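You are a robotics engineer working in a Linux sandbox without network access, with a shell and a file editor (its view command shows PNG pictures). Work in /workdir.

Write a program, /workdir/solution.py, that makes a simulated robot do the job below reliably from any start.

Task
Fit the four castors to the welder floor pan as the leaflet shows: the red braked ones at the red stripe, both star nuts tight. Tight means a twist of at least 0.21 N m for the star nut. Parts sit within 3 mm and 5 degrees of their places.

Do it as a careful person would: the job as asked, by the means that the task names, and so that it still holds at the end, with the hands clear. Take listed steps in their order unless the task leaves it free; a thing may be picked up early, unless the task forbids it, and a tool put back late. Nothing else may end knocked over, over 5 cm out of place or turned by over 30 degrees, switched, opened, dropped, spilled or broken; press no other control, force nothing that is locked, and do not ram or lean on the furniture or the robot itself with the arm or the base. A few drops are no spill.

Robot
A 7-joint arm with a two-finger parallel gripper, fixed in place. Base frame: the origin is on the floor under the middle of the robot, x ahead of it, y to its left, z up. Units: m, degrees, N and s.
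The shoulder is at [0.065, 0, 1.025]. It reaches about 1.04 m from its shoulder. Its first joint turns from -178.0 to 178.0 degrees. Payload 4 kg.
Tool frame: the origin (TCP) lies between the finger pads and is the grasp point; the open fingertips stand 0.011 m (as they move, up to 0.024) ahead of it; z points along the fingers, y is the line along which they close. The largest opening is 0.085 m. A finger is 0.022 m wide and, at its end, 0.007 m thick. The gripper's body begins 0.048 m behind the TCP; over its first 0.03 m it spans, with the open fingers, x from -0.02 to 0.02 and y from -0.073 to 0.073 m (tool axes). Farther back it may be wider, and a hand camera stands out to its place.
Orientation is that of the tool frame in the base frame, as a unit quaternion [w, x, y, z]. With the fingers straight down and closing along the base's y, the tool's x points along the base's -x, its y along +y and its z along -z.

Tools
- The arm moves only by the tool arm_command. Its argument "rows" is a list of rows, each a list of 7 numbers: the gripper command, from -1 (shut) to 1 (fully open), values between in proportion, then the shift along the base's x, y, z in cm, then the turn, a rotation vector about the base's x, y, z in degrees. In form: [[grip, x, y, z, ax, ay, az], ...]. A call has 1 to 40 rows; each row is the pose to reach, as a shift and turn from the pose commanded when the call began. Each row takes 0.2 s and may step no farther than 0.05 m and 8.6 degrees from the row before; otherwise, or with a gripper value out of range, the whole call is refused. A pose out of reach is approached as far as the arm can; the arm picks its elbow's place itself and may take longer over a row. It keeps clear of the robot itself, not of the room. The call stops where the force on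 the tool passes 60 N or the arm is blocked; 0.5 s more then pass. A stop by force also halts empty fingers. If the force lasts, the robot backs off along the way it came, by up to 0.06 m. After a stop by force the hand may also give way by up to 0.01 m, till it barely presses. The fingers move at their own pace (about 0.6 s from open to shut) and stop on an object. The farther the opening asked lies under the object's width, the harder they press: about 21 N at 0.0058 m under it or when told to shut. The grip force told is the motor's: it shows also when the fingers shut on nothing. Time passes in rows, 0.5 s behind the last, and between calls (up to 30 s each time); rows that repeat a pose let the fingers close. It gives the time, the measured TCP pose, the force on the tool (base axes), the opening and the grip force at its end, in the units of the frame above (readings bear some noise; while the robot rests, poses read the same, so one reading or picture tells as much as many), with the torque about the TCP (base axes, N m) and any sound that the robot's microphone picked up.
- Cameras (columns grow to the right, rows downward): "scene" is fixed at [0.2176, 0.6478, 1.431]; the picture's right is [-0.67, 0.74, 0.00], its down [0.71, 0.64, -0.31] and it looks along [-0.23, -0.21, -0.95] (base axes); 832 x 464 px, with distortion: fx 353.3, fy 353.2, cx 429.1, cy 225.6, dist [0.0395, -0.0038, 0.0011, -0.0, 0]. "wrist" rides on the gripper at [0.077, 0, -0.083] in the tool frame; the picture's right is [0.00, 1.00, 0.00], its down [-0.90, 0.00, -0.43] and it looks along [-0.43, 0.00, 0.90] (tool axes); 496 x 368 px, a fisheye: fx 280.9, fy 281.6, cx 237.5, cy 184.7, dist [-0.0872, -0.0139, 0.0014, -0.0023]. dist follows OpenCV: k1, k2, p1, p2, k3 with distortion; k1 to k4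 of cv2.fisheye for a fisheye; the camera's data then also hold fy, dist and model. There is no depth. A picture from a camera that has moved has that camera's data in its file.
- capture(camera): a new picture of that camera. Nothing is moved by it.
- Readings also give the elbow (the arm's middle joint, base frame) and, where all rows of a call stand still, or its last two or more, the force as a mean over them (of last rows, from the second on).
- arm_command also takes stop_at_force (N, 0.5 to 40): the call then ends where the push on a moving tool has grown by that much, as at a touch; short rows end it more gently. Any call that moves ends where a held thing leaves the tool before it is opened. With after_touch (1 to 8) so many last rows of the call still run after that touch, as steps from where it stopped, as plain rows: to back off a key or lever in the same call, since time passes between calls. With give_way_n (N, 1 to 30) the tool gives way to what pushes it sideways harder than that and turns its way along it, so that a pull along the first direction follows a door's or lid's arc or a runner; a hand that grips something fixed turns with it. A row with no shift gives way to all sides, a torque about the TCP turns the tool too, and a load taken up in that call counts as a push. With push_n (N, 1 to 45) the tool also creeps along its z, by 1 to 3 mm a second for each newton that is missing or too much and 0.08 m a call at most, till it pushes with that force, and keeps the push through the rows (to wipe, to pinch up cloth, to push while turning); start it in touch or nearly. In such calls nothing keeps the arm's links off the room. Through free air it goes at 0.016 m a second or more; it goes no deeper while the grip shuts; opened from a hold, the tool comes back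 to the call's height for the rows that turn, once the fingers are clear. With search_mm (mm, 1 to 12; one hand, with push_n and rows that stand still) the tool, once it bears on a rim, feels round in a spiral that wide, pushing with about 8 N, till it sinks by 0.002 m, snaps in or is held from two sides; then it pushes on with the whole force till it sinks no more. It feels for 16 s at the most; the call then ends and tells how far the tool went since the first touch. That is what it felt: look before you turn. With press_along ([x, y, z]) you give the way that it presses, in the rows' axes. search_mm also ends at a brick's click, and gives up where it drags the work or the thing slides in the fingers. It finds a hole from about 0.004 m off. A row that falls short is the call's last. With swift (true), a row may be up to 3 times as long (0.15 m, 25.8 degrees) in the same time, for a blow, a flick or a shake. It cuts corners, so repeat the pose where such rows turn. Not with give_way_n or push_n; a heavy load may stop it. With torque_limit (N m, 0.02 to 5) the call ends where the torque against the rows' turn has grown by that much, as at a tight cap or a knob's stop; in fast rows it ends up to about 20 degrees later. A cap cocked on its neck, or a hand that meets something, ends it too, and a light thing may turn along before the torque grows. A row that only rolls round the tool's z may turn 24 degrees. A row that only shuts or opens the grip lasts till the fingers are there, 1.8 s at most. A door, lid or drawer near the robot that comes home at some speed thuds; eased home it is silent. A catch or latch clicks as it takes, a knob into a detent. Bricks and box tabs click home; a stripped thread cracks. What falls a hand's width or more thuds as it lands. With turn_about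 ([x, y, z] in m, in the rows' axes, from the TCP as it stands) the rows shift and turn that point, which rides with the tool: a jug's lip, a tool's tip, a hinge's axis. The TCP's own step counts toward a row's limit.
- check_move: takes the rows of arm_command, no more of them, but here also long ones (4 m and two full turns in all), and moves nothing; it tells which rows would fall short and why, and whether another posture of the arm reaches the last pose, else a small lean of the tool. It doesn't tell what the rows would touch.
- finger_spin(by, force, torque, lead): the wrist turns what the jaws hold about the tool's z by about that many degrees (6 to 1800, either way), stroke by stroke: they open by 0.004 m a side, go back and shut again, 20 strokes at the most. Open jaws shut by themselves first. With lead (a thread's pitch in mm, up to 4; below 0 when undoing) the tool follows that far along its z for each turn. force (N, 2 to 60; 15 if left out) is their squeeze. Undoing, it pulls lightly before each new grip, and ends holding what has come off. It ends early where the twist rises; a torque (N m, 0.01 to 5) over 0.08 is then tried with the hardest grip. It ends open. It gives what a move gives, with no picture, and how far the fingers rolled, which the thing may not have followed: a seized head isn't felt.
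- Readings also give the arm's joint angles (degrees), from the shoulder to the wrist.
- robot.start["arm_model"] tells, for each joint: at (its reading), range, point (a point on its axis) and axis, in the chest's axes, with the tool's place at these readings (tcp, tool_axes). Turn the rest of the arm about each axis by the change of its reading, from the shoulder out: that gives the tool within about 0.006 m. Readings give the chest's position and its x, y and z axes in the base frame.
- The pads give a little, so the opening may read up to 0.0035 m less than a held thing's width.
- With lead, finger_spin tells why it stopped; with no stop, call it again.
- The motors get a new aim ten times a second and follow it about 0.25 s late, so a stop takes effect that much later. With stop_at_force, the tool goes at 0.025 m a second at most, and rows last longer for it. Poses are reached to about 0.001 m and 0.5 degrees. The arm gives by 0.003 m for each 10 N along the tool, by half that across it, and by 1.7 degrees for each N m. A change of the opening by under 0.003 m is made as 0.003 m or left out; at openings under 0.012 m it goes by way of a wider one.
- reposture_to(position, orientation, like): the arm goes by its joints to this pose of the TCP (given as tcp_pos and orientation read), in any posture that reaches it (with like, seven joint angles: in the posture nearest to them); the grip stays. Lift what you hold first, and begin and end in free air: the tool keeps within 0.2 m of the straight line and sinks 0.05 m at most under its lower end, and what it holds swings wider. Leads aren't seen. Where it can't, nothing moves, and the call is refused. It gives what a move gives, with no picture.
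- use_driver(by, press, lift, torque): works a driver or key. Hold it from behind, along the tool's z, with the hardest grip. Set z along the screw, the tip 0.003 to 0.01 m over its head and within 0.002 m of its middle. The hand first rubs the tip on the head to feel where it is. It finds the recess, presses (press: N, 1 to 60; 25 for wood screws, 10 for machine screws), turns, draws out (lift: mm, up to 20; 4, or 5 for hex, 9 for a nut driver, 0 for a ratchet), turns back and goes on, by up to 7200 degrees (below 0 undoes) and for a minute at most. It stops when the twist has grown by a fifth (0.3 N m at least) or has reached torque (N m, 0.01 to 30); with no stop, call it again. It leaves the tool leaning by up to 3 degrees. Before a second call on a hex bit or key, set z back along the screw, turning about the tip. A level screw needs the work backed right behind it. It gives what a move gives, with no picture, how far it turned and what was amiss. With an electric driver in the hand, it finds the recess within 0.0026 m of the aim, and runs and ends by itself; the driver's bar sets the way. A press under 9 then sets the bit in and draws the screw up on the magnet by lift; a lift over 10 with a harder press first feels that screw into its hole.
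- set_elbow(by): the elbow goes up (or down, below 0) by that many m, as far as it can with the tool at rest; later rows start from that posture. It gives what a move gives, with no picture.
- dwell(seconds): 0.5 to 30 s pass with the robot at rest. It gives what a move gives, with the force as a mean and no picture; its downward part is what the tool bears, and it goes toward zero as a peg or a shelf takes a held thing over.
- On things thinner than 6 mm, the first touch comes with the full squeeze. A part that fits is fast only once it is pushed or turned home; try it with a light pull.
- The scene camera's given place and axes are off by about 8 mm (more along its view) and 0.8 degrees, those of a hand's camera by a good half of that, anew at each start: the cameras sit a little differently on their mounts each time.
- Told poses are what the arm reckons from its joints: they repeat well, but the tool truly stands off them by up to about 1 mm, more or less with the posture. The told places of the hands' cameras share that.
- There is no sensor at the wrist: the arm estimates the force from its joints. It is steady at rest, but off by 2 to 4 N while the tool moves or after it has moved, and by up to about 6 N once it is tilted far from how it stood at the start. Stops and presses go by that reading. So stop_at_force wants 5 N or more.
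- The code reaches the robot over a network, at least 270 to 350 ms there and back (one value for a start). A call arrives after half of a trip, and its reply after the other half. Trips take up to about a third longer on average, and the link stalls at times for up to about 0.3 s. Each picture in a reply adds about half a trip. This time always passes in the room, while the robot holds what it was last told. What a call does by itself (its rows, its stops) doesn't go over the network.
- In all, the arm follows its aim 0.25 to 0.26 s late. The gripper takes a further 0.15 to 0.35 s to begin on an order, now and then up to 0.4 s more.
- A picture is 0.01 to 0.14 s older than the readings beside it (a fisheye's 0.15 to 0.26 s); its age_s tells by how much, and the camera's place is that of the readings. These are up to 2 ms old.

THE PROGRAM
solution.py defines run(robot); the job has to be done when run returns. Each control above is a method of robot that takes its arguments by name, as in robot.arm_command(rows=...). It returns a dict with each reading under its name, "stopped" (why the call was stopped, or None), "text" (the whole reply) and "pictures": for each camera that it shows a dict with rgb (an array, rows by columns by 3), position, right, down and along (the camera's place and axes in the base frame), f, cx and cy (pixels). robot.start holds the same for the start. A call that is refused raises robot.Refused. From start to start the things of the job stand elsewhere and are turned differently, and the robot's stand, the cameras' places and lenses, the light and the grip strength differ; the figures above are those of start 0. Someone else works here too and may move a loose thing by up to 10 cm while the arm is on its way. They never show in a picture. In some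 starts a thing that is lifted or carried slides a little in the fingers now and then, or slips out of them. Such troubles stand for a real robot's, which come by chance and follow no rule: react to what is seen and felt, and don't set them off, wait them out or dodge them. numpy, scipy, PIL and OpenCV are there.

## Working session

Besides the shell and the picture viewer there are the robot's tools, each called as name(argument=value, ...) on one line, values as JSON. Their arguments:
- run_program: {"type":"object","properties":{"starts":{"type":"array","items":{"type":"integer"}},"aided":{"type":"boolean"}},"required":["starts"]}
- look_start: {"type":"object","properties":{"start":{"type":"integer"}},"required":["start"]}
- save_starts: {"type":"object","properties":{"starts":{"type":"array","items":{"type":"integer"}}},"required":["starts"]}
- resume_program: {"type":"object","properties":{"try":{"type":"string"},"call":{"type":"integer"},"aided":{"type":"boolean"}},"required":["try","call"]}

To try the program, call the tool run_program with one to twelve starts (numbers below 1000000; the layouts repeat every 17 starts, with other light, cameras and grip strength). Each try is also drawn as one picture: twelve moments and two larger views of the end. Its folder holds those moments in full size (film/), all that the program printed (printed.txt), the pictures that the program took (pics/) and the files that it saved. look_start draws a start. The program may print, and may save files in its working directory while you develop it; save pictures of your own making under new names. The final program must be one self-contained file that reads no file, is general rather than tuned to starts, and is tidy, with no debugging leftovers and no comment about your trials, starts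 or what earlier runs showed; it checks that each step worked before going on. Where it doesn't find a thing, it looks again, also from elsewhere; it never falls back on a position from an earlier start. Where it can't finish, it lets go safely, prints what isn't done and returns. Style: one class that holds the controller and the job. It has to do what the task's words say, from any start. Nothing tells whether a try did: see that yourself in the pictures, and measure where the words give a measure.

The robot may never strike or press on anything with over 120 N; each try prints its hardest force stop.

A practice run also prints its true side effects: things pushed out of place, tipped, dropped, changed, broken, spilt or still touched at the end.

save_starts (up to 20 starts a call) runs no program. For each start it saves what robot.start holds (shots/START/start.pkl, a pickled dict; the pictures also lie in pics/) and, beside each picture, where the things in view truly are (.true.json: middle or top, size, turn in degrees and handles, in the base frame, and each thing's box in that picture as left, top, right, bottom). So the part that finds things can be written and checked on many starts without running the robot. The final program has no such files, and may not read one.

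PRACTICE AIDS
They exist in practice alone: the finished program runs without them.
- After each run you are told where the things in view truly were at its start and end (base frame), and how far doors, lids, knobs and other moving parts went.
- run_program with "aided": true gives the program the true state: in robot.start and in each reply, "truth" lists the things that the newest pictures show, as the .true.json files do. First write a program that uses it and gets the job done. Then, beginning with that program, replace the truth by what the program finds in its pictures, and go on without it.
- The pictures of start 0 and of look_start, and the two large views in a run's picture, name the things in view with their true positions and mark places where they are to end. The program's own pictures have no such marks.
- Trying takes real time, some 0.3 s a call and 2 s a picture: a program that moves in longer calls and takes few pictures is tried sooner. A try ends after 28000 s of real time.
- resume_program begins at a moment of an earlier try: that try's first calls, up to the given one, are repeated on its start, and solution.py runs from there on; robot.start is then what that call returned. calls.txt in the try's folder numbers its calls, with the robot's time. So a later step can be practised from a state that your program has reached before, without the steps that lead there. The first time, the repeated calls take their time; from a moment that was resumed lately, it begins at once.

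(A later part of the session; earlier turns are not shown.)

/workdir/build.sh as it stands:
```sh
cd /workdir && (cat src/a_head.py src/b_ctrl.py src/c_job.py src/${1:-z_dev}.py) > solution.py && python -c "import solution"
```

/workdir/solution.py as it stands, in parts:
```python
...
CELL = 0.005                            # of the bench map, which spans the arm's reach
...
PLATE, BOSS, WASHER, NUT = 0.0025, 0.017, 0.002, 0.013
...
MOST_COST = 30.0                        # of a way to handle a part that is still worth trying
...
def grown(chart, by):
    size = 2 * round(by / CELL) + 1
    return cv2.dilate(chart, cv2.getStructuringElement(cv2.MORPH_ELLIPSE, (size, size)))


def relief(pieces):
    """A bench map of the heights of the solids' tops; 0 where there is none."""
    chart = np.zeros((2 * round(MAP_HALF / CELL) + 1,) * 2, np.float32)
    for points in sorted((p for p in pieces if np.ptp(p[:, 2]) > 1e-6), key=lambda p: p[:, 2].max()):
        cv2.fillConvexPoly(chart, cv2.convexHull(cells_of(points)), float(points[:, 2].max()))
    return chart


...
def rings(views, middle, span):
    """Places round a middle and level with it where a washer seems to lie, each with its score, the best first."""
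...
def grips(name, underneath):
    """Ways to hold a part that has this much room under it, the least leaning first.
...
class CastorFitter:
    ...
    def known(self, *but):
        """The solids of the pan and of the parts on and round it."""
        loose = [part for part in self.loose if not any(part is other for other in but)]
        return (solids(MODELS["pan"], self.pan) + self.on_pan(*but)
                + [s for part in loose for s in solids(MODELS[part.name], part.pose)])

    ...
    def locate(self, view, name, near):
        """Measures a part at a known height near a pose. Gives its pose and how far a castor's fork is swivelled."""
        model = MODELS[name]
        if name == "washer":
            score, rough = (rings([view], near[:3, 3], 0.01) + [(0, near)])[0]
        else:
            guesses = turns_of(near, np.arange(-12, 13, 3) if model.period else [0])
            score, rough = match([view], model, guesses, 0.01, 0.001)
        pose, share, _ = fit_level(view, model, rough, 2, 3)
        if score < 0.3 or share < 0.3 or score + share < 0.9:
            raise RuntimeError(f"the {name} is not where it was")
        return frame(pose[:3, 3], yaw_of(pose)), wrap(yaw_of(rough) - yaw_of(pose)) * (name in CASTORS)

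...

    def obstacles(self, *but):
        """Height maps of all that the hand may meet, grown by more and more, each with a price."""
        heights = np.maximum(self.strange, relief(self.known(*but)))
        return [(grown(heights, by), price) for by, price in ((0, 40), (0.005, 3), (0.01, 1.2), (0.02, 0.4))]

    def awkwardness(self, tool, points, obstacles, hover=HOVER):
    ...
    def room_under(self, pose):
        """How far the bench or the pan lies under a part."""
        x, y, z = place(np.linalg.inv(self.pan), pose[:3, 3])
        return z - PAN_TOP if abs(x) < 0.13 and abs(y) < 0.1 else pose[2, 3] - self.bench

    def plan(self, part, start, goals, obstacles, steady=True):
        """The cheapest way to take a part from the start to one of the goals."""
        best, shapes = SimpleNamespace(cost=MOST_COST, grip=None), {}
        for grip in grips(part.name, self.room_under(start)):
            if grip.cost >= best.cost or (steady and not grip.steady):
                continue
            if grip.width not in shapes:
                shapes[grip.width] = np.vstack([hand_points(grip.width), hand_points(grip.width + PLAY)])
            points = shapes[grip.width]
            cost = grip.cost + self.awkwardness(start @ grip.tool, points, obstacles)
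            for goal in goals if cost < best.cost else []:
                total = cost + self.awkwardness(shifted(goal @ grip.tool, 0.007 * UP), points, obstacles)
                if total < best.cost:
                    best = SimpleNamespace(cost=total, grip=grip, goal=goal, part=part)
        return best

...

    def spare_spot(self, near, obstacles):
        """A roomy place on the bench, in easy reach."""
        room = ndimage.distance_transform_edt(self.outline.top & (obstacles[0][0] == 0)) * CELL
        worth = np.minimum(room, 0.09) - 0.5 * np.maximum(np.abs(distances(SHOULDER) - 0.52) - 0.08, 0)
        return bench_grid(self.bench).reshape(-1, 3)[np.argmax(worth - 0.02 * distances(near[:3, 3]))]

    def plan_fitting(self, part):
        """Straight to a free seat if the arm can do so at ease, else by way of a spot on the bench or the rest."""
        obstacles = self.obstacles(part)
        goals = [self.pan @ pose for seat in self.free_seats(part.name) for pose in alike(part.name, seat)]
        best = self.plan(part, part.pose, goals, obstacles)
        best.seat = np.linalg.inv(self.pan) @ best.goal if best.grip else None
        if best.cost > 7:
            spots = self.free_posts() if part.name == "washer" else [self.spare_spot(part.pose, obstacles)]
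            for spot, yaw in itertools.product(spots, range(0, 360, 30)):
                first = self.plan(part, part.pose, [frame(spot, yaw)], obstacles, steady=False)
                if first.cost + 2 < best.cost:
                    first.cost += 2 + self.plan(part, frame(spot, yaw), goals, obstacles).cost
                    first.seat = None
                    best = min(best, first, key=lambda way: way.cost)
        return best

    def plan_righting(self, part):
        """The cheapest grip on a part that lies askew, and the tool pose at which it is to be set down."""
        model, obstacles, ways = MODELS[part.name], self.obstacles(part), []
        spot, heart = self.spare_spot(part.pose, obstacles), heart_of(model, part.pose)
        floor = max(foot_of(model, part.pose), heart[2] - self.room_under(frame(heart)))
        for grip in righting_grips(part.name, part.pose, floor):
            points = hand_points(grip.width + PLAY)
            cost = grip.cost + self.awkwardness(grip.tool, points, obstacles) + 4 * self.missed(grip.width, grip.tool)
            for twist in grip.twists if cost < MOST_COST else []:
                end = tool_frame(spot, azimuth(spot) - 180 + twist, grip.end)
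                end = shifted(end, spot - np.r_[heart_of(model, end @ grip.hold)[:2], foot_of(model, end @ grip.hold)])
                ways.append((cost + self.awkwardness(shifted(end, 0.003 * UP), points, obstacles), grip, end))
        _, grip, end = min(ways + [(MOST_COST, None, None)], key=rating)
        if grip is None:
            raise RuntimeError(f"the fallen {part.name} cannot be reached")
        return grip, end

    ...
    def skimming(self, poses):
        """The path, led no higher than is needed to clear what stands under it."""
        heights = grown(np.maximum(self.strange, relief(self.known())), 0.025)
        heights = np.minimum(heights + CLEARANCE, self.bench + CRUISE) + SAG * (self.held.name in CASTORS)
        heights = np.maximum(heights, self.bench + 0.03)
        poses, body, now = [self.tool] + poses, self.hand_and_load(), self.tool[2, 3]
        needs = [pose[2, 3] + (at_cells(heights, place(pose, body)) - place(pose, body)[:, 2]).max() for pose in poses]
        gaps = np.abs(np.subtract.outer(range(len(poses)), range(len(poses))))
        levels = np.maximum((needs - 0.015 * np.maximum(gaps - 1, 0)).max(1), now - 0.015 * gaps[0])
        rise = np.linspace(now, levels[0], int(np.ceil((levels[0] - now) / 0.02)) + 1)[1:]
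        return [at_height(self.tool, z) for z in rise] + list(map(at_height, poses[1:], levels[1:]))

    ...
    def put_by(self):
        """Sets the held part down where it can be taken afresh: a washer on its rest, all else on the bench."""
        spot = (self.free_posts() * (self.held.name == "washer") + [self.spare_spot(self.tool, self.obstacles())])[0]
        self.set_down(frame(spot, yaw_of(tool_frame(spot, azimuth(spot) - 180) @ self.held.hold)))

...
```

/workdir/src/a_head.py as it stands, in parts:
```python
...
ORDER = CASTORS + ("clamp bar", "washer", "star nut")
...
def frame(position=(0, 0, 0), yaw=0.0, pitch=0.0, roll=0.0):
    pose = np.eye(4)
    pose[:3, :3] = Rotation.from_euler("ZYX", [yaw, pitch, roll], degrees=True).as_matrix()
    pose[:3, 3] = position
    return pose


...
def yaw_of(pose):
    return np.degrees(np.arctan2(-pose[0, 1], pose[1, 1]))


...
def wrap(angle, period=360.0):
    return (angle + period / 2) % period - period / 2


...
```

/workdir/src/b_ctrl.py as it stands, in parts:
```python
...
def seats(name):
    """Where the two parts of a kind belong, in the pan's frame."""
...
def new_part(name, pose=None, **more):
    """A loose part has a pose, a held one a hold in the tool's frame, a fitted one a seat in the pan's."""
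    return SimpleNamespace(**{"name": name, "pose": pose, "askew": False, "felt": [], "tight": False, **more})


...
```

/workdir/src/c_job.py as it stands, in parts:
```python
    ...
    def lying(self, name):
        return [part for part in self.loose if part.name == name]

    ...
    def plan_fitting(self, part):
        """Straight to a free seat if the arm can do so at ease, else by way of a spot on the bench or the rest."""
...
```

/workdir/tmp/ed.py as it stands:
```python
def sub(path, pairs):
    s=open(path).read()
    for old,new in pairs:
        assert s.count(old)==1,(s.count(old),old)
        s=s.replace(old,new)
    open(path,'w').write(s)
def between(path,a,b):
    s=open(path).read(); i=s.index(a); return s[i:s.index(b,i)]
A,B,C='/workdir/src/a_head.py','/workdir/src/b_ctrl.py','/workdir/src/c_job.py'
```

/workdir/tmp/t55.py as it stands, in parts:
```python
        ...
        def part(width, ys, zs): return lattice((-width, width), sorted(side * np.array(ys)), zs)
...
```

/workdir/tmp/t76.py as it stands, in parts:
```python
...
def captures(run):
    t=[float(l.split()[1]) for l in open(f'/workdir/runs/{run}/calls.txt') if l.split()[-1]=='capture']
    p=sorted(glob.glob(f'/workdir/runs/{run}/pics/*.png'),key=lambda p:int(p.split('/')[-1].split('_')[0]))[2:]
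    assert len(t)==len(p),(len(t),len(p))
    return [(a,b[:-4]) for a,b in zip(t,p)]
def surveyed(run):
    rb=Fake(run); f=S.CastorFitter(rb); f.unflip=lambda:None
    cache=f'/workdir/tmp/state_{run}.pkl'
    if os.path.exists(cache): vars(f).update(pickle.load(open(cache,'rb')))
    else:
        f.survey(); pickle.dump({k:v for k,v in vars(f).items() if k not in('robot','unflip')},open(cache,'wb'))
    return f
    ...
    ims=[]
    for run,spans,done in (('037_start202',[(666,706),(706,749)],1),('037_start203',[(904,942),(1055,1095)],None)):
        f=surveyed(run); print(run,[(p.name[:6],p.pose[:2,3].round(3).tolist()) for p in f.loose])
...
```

View /workdir/tmp/m.png

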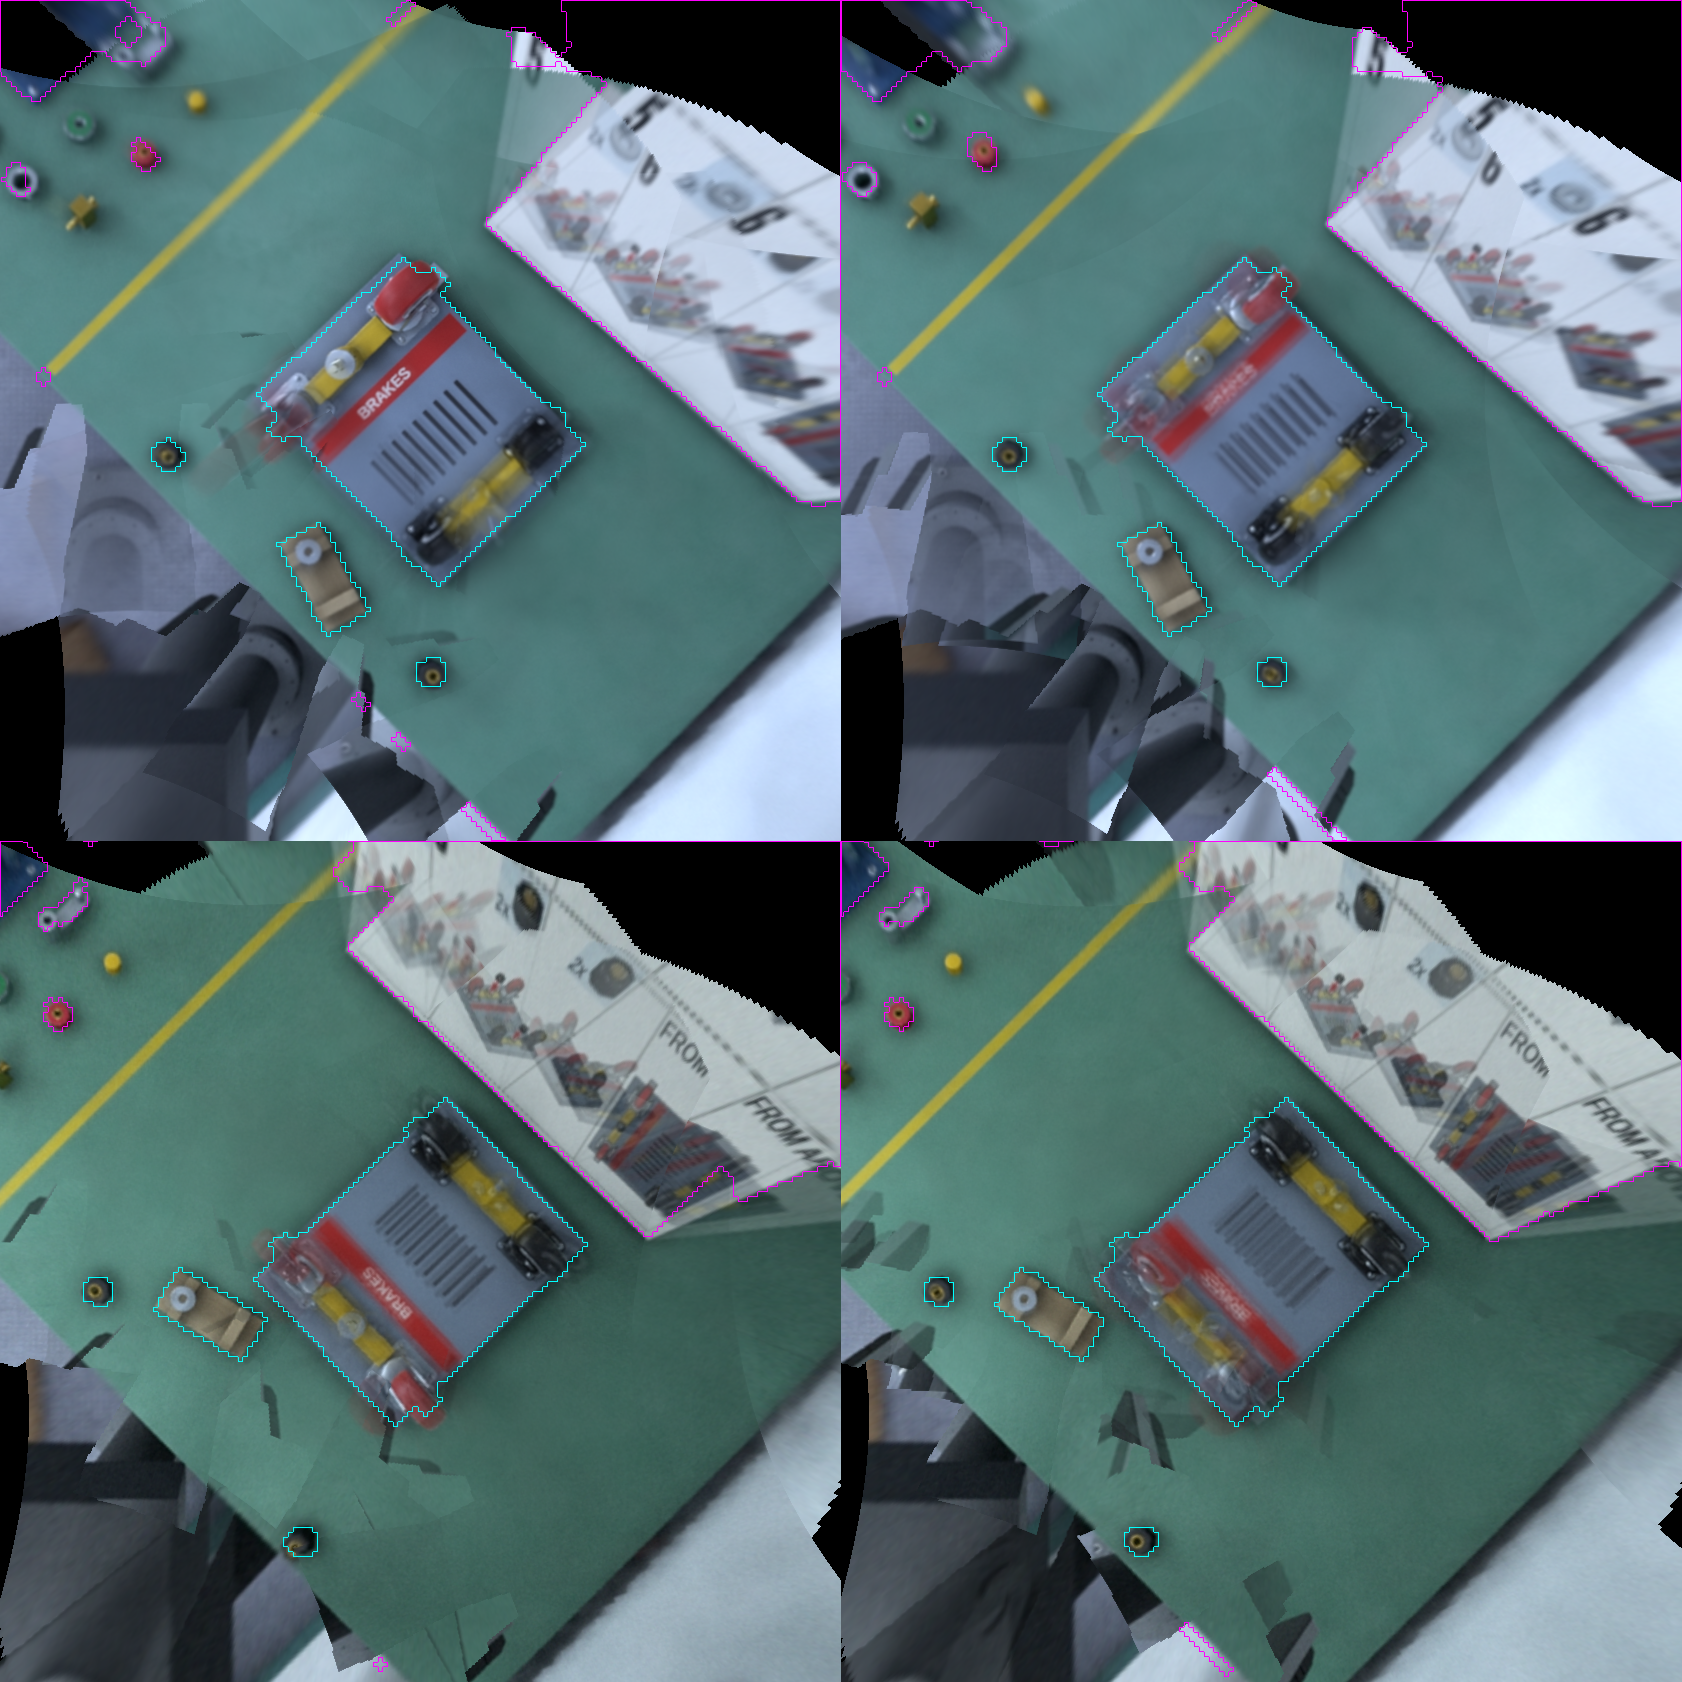

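```bash
cd /workdir/tmp && export OMP_NUM_THREADS=1 OPENBLAS_NUM_THREADS=1 && cat > t77.py <<'E'
from t76 import *
f=surveyed('037_start202'); f.loose=[p for p in f.loose if p.name in('washer','washer rest','star nut')]
f.fitted=[S.new_part(n,seat=s) for n in S.ORDER[:3] for s in S.seats(n)]
rest=f.lying('washer rest')[0]; rng=np.random.default_rng(0); bad=0; costs=[]
w=f.lying('washer'); base=[p.pose.copy() for p in w+[rest]]
for k in range(24):
    T=S.frame(rest.pose[:3,3]*(1,1,0)+rng.uniform(-.01,.01,3)*(1,1,0),rng.uniform(-30,30))@S.frame(-base[2][:3,3]*(1,1,0))
    for p,b in zip(w,base): p.pose=S.frame((T@b)[:3,3]+rng.normal(0,.0007,3)*(1,1,0))
    rest.pose=T@base[2]
    for p in w:
        way=f.plan_fitting(p); costs.append((round(float(way.cost),1), None if way.grip is None else round(S.wrap(S.yaw_of(p.pose@way.grip.tool)-S.yaw_of(rest.pose)-90,180))))
print(costs)
E
time python t77.py; python - <<'E'
from t76 import *
c=[(t,p) for t,p in captures('037_start203') if 60<t<360]
print([round(t) for t,p in c])
pick=[c[i] for i in np.linspace(0,len(c)-1,20).round().astype(int)]
ims=[]
for t,p in pick:
    im=cv2.resize(cv2.imread(p+'.png'),(372,276)); cv2.putText(im,str(round(t)),(5,20),0,0.7,(0,255,255),2); ims.append(im)
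cv2.imwrite('m.png',np.vstack([np.hstack(ims[i:i+5]) for i in range(0,20,5)]))
E
awk '$2>268 && $2<330' ../runs/037_start203/calls.txt | tr '\n' ';'
```

```text
[(4.3, 1), (4.2, 1), (4.2, 15), (4.2, 0), (4.2, -7), (4.4, -7), (3.0, 4), (4.2, 4), (4.2, -3), (8.5, -18), (4.2, -2), (4.2, 13), (4.2, -3), (4.8, -3), (4.2, -10), (3.0, -10), (4.2, -12), (4.2, -12), (4.2, -10), (5.2, 5), (4.2, 0), (4.2, 0), (4.2, 1), (4.2, 1), (4.2, 2), (4.2, 2), (4.2, -2), (3.0, -2), (4.2, -1), (4.2, 14), (4.4, -10), (4.2, 5), (4.2, 1), (4.4, 1), (3.0, 7), (4.2, -8), (4.2, -7), (4.2, -7), (4.2, 17), (4.2, 2), (4.2, -11), (30.0, None), (6.6, -8), (4.4, -8), (4.4, -8), (4.2, -8), (4.2, -12), (9.8, 3)]
[71, 83, 100, 102, 107, 113, 118, 121, 124, 144, 150, 155, 202, 205, 210, 217, 222, 225, 230, 254, 261, 266, 324, 326, 331, 337, 342, 345, 348]
115 296.6 s arm_command;116 298.6 s arm_command;117 301.1 s arm_command;118 302.1 s arm_command;119 303.1 s arm_command;120 305.9 s arm_command;121 307.1 s arm_command;122 308.3 s arm_command;123 309.5 s arm_command;124 311.4 s arm_command;125 312.6 s arm_command;126 314.2 s arm_command;127 315.7 s arm_command;128 317.5 s arm_command;129 319.6 s arm_command;130 321.4 s set_elbow;131 323.2 s arm_command;132 323.5 s capture;133 325.9 s arm_command;134 326.2 s capture;135 328.8 s arm_command;
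real	0m32.797s
user	0m32.406s
sys	0m0.254s
```

View /workdir/tmp/m.png

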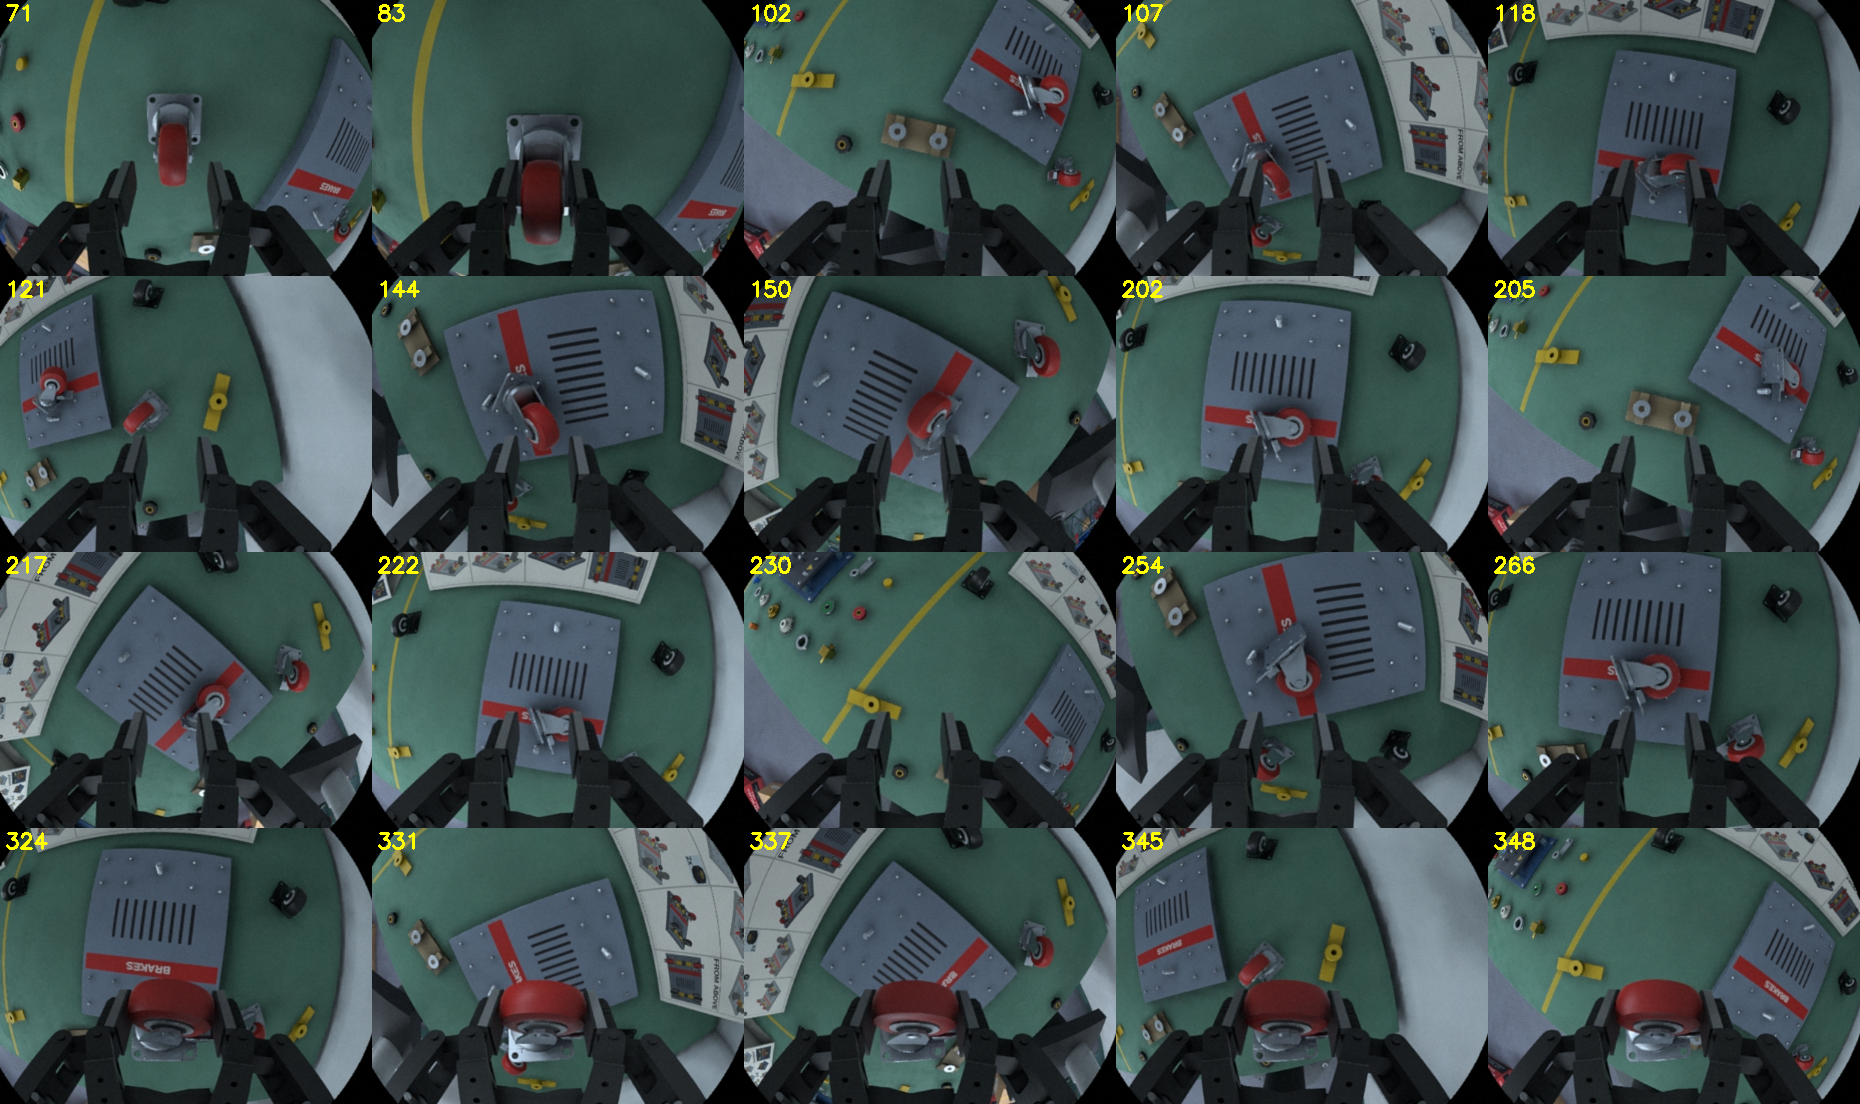

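```bash
cd /workdir/tmp && export OMP_NUM_THREADS=1 OPENBLAS_NUM_THREADS=1 && cat > e74.py <<'E'
from ed import *
sub(C,[
('''        """Height maps of all that the hand may meet, grown by more and more, each with a price."""
        heights = np.maximum(self.strange, relief(self.known(*but)))
        return [(grown(heights, by), price) for by, price in ((0, 40), (0.005, 3), (0.01, 1.2), (0.02, 0.4))]
''','''        """Height maps of all that the hand may meet, from the cores of things outwards, each with a price."""
        heights = self.heights(*but)
        cores = cv2.erode(heights, cv2.getStructuringElement(cv2.MORPH_CROSS, (3, 3)))
        margins = ((0, 20), (0.005, 3), (0.01, 1.2), (0.02, 0.4))
        return [(cores, 2 * MOST_COST)] + [(grown(heights, by), price) for by, price in margins]
'''),
('''    def obstacles(self, *but):''','''    def heights(self, *but):
        return np.maximum(self.strange, relief(self.known(*but)))

    def obstacles(self, *but):'''),
('heights = grown(np.maximum(self.strange, relief(self.known())), 0.025)','heights = grown(self.heights(), 0.025)'),
('''    def plan(self, part, start, goals, obstacles, steady=True):
        """The cheapest way to take a part from the start to one of the goals."""
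        best, shapes = SimpleNamespace(cost=MOST_COST, grip=None), {}
        for grip in grips(part.name, self.room_under(start)):
''','''    def plan(self, part, start, goals, steady=True):
        """The cheapest way to take a part from the start to one of the goals.

        A washer on its rest is taken across the narrow post that bears it."""
        best, shapes, room = SimpleNamespace(cost=MOST_COST, grip=None), {}, self.room_under(start)
        rests = self.lying("washer rest") if part.name == "washer" and room > WASHER else []
        obstacles = self.obstacles(part, *rests)
        for grip in grips(part.name, room):
            grip.cost += sum((wrap(yaw_of(start @ grip.tool) - yaw_of(rest.pose) - 90, 180) / 9) ** 4 for rest in rests)
'''),
('''    def spare_spot(self, near, obstacles):
        """A roomy place on the bench, in easy reach."""
        room = ndimage.distance_transform_edt(self.outline.top & (obstacles[0][0] == 0)) * CELL
''','''    def spare_spot(self, near, *but):
        """A roomy place on the bench, in easy reach."""
        room = ndimage.distance_transform_edt(self.outline.top & (self.heights(*but) == 0)) * CELL
'''),
('''        obstacles = self.obstacles(part)
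        goals = [self.pan @ pose''','''        goals = [self.pan @ pose'''),
('best = self.plan(part, part.pose, goals, obstacles)','best = self.plan(part, part.pose, goals)'),
('else [self.spare_spot(part.pose, obstacles)]','else [self.spare_spot(part.pose, part)]'),
('[frame(spot, yaw)], obstacles, steady=False)','[frame(spot, yaw)], steady=False)'),
('self.plan(part, frame(spot, yaw), goals, obstacles).cost','self.plan(part, frame(spot, yaw), goals).cost'),
('spot, heart = self.spare_spot(part.pose, obstacles),','spot, heart = self.spare_spot(part.pose, part),'),
('[self.spare_spot(self.tool, self.obstacles())]','[self.spare_spot(self.tool)]'),
('''            score, rough = (rings([view], near[:3, 3], 0.01) + [(0, near)])[0]
''','''            score, rough = (rings([view], near[:3, 3], 0.01) + [(0, near)])[0]
            rough = frame(rough[:3, 3], yaw_of(near))
'''),
])
E
python e74.py && cd .. && sh build.sh z_final && awk 'length>120{print FILENAME":"FNR": "$0}' solution.py; cd tmp && time python t77.py
```

```text
[(1.7, 1), (1.6, 1), (1.6, 0), (1.6, 0), (1.9, -7), (1.9, -7), (1.6, 4), (1.6, 4), (1.6, -3), (1.6, -3), (1.6, -2), (1.6, -2), (1.6, -3), (1.6, -3), (1.7, 5), (1.7, 5), (1.6, 3), (1.6, 3), (1.7, 5), (1.7, 5), (1.6, 0), (1.6, 0), (1.6, 1), (1.6, 1), (1.6, 2), (1.6, 2), (1.6, -2), (1.6, -2), (1.6, -1), (1.6, -1), (1.7, 5), (1.7, 5), (1.6, 1), (1.6, 1), (2.0, 7), (2.0, 7), (1.9, -7), (1.9, -7), (1.6, 2), (1.6, 2), (1.6, 4), (1.6, 4), (2.0, 7), (2.0, 7), (1.9, 7), (1.9, 7), (1.6, 3), (1.6, 3)]
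real	0m25.825s
user	0m25.535s
sys	0m0.261s
```

```bash
cd /workdir; export OMP_NUM_THREADS=1 OPENBLAS_NUM_THREADS=1; sh build.sh z_final; wc solution.py; cd tmp && time python t75.py 2>&1 | tail -40
```

```text
 1674 10863 87195 solution.py
[('braked castor', array([0.544, 0.271])), ('braked castor', array([0.257, 0.571])), ('plain castor', array([0.216, 0.648])), ('plain castor', array([0.611, 0.385])), ('clamp bar', array([0.531, 0.131])), ('clamp bar', array([0.079, 0.581])), ('washer rest', array([0.375, 0.27 ])), ('star nut', array([0.416, 0.168])), ('star nut', array([0.198, 0.514])), ('washer', array([0.355, 0.293])), ('washer', array([0.393, 0.248]))]
['fit a braked castor', 'fit a plain castor', 'fit a plain castor', 'fit a clamp bar', 'fit a clamp bar', 'fit a washer', 'fit a washer', 'fit a star nut', 'fit a star nut', 'tighten a star nut', 'tighten a star nut']
plain castor [np.float64(0.0), np.float64(0.3)]
clamp bar [np.float64(1.8), np.float64(1.2)]
washer [np.float64(1.7), np.float64(1.7)]
star nut [np.float64(1.2), np.float64(1.2)]
0.02
-96.05729184896154
ok
ok
ok
real	2m10.037s
user	2m7.464s
sys	0m3.300s
```

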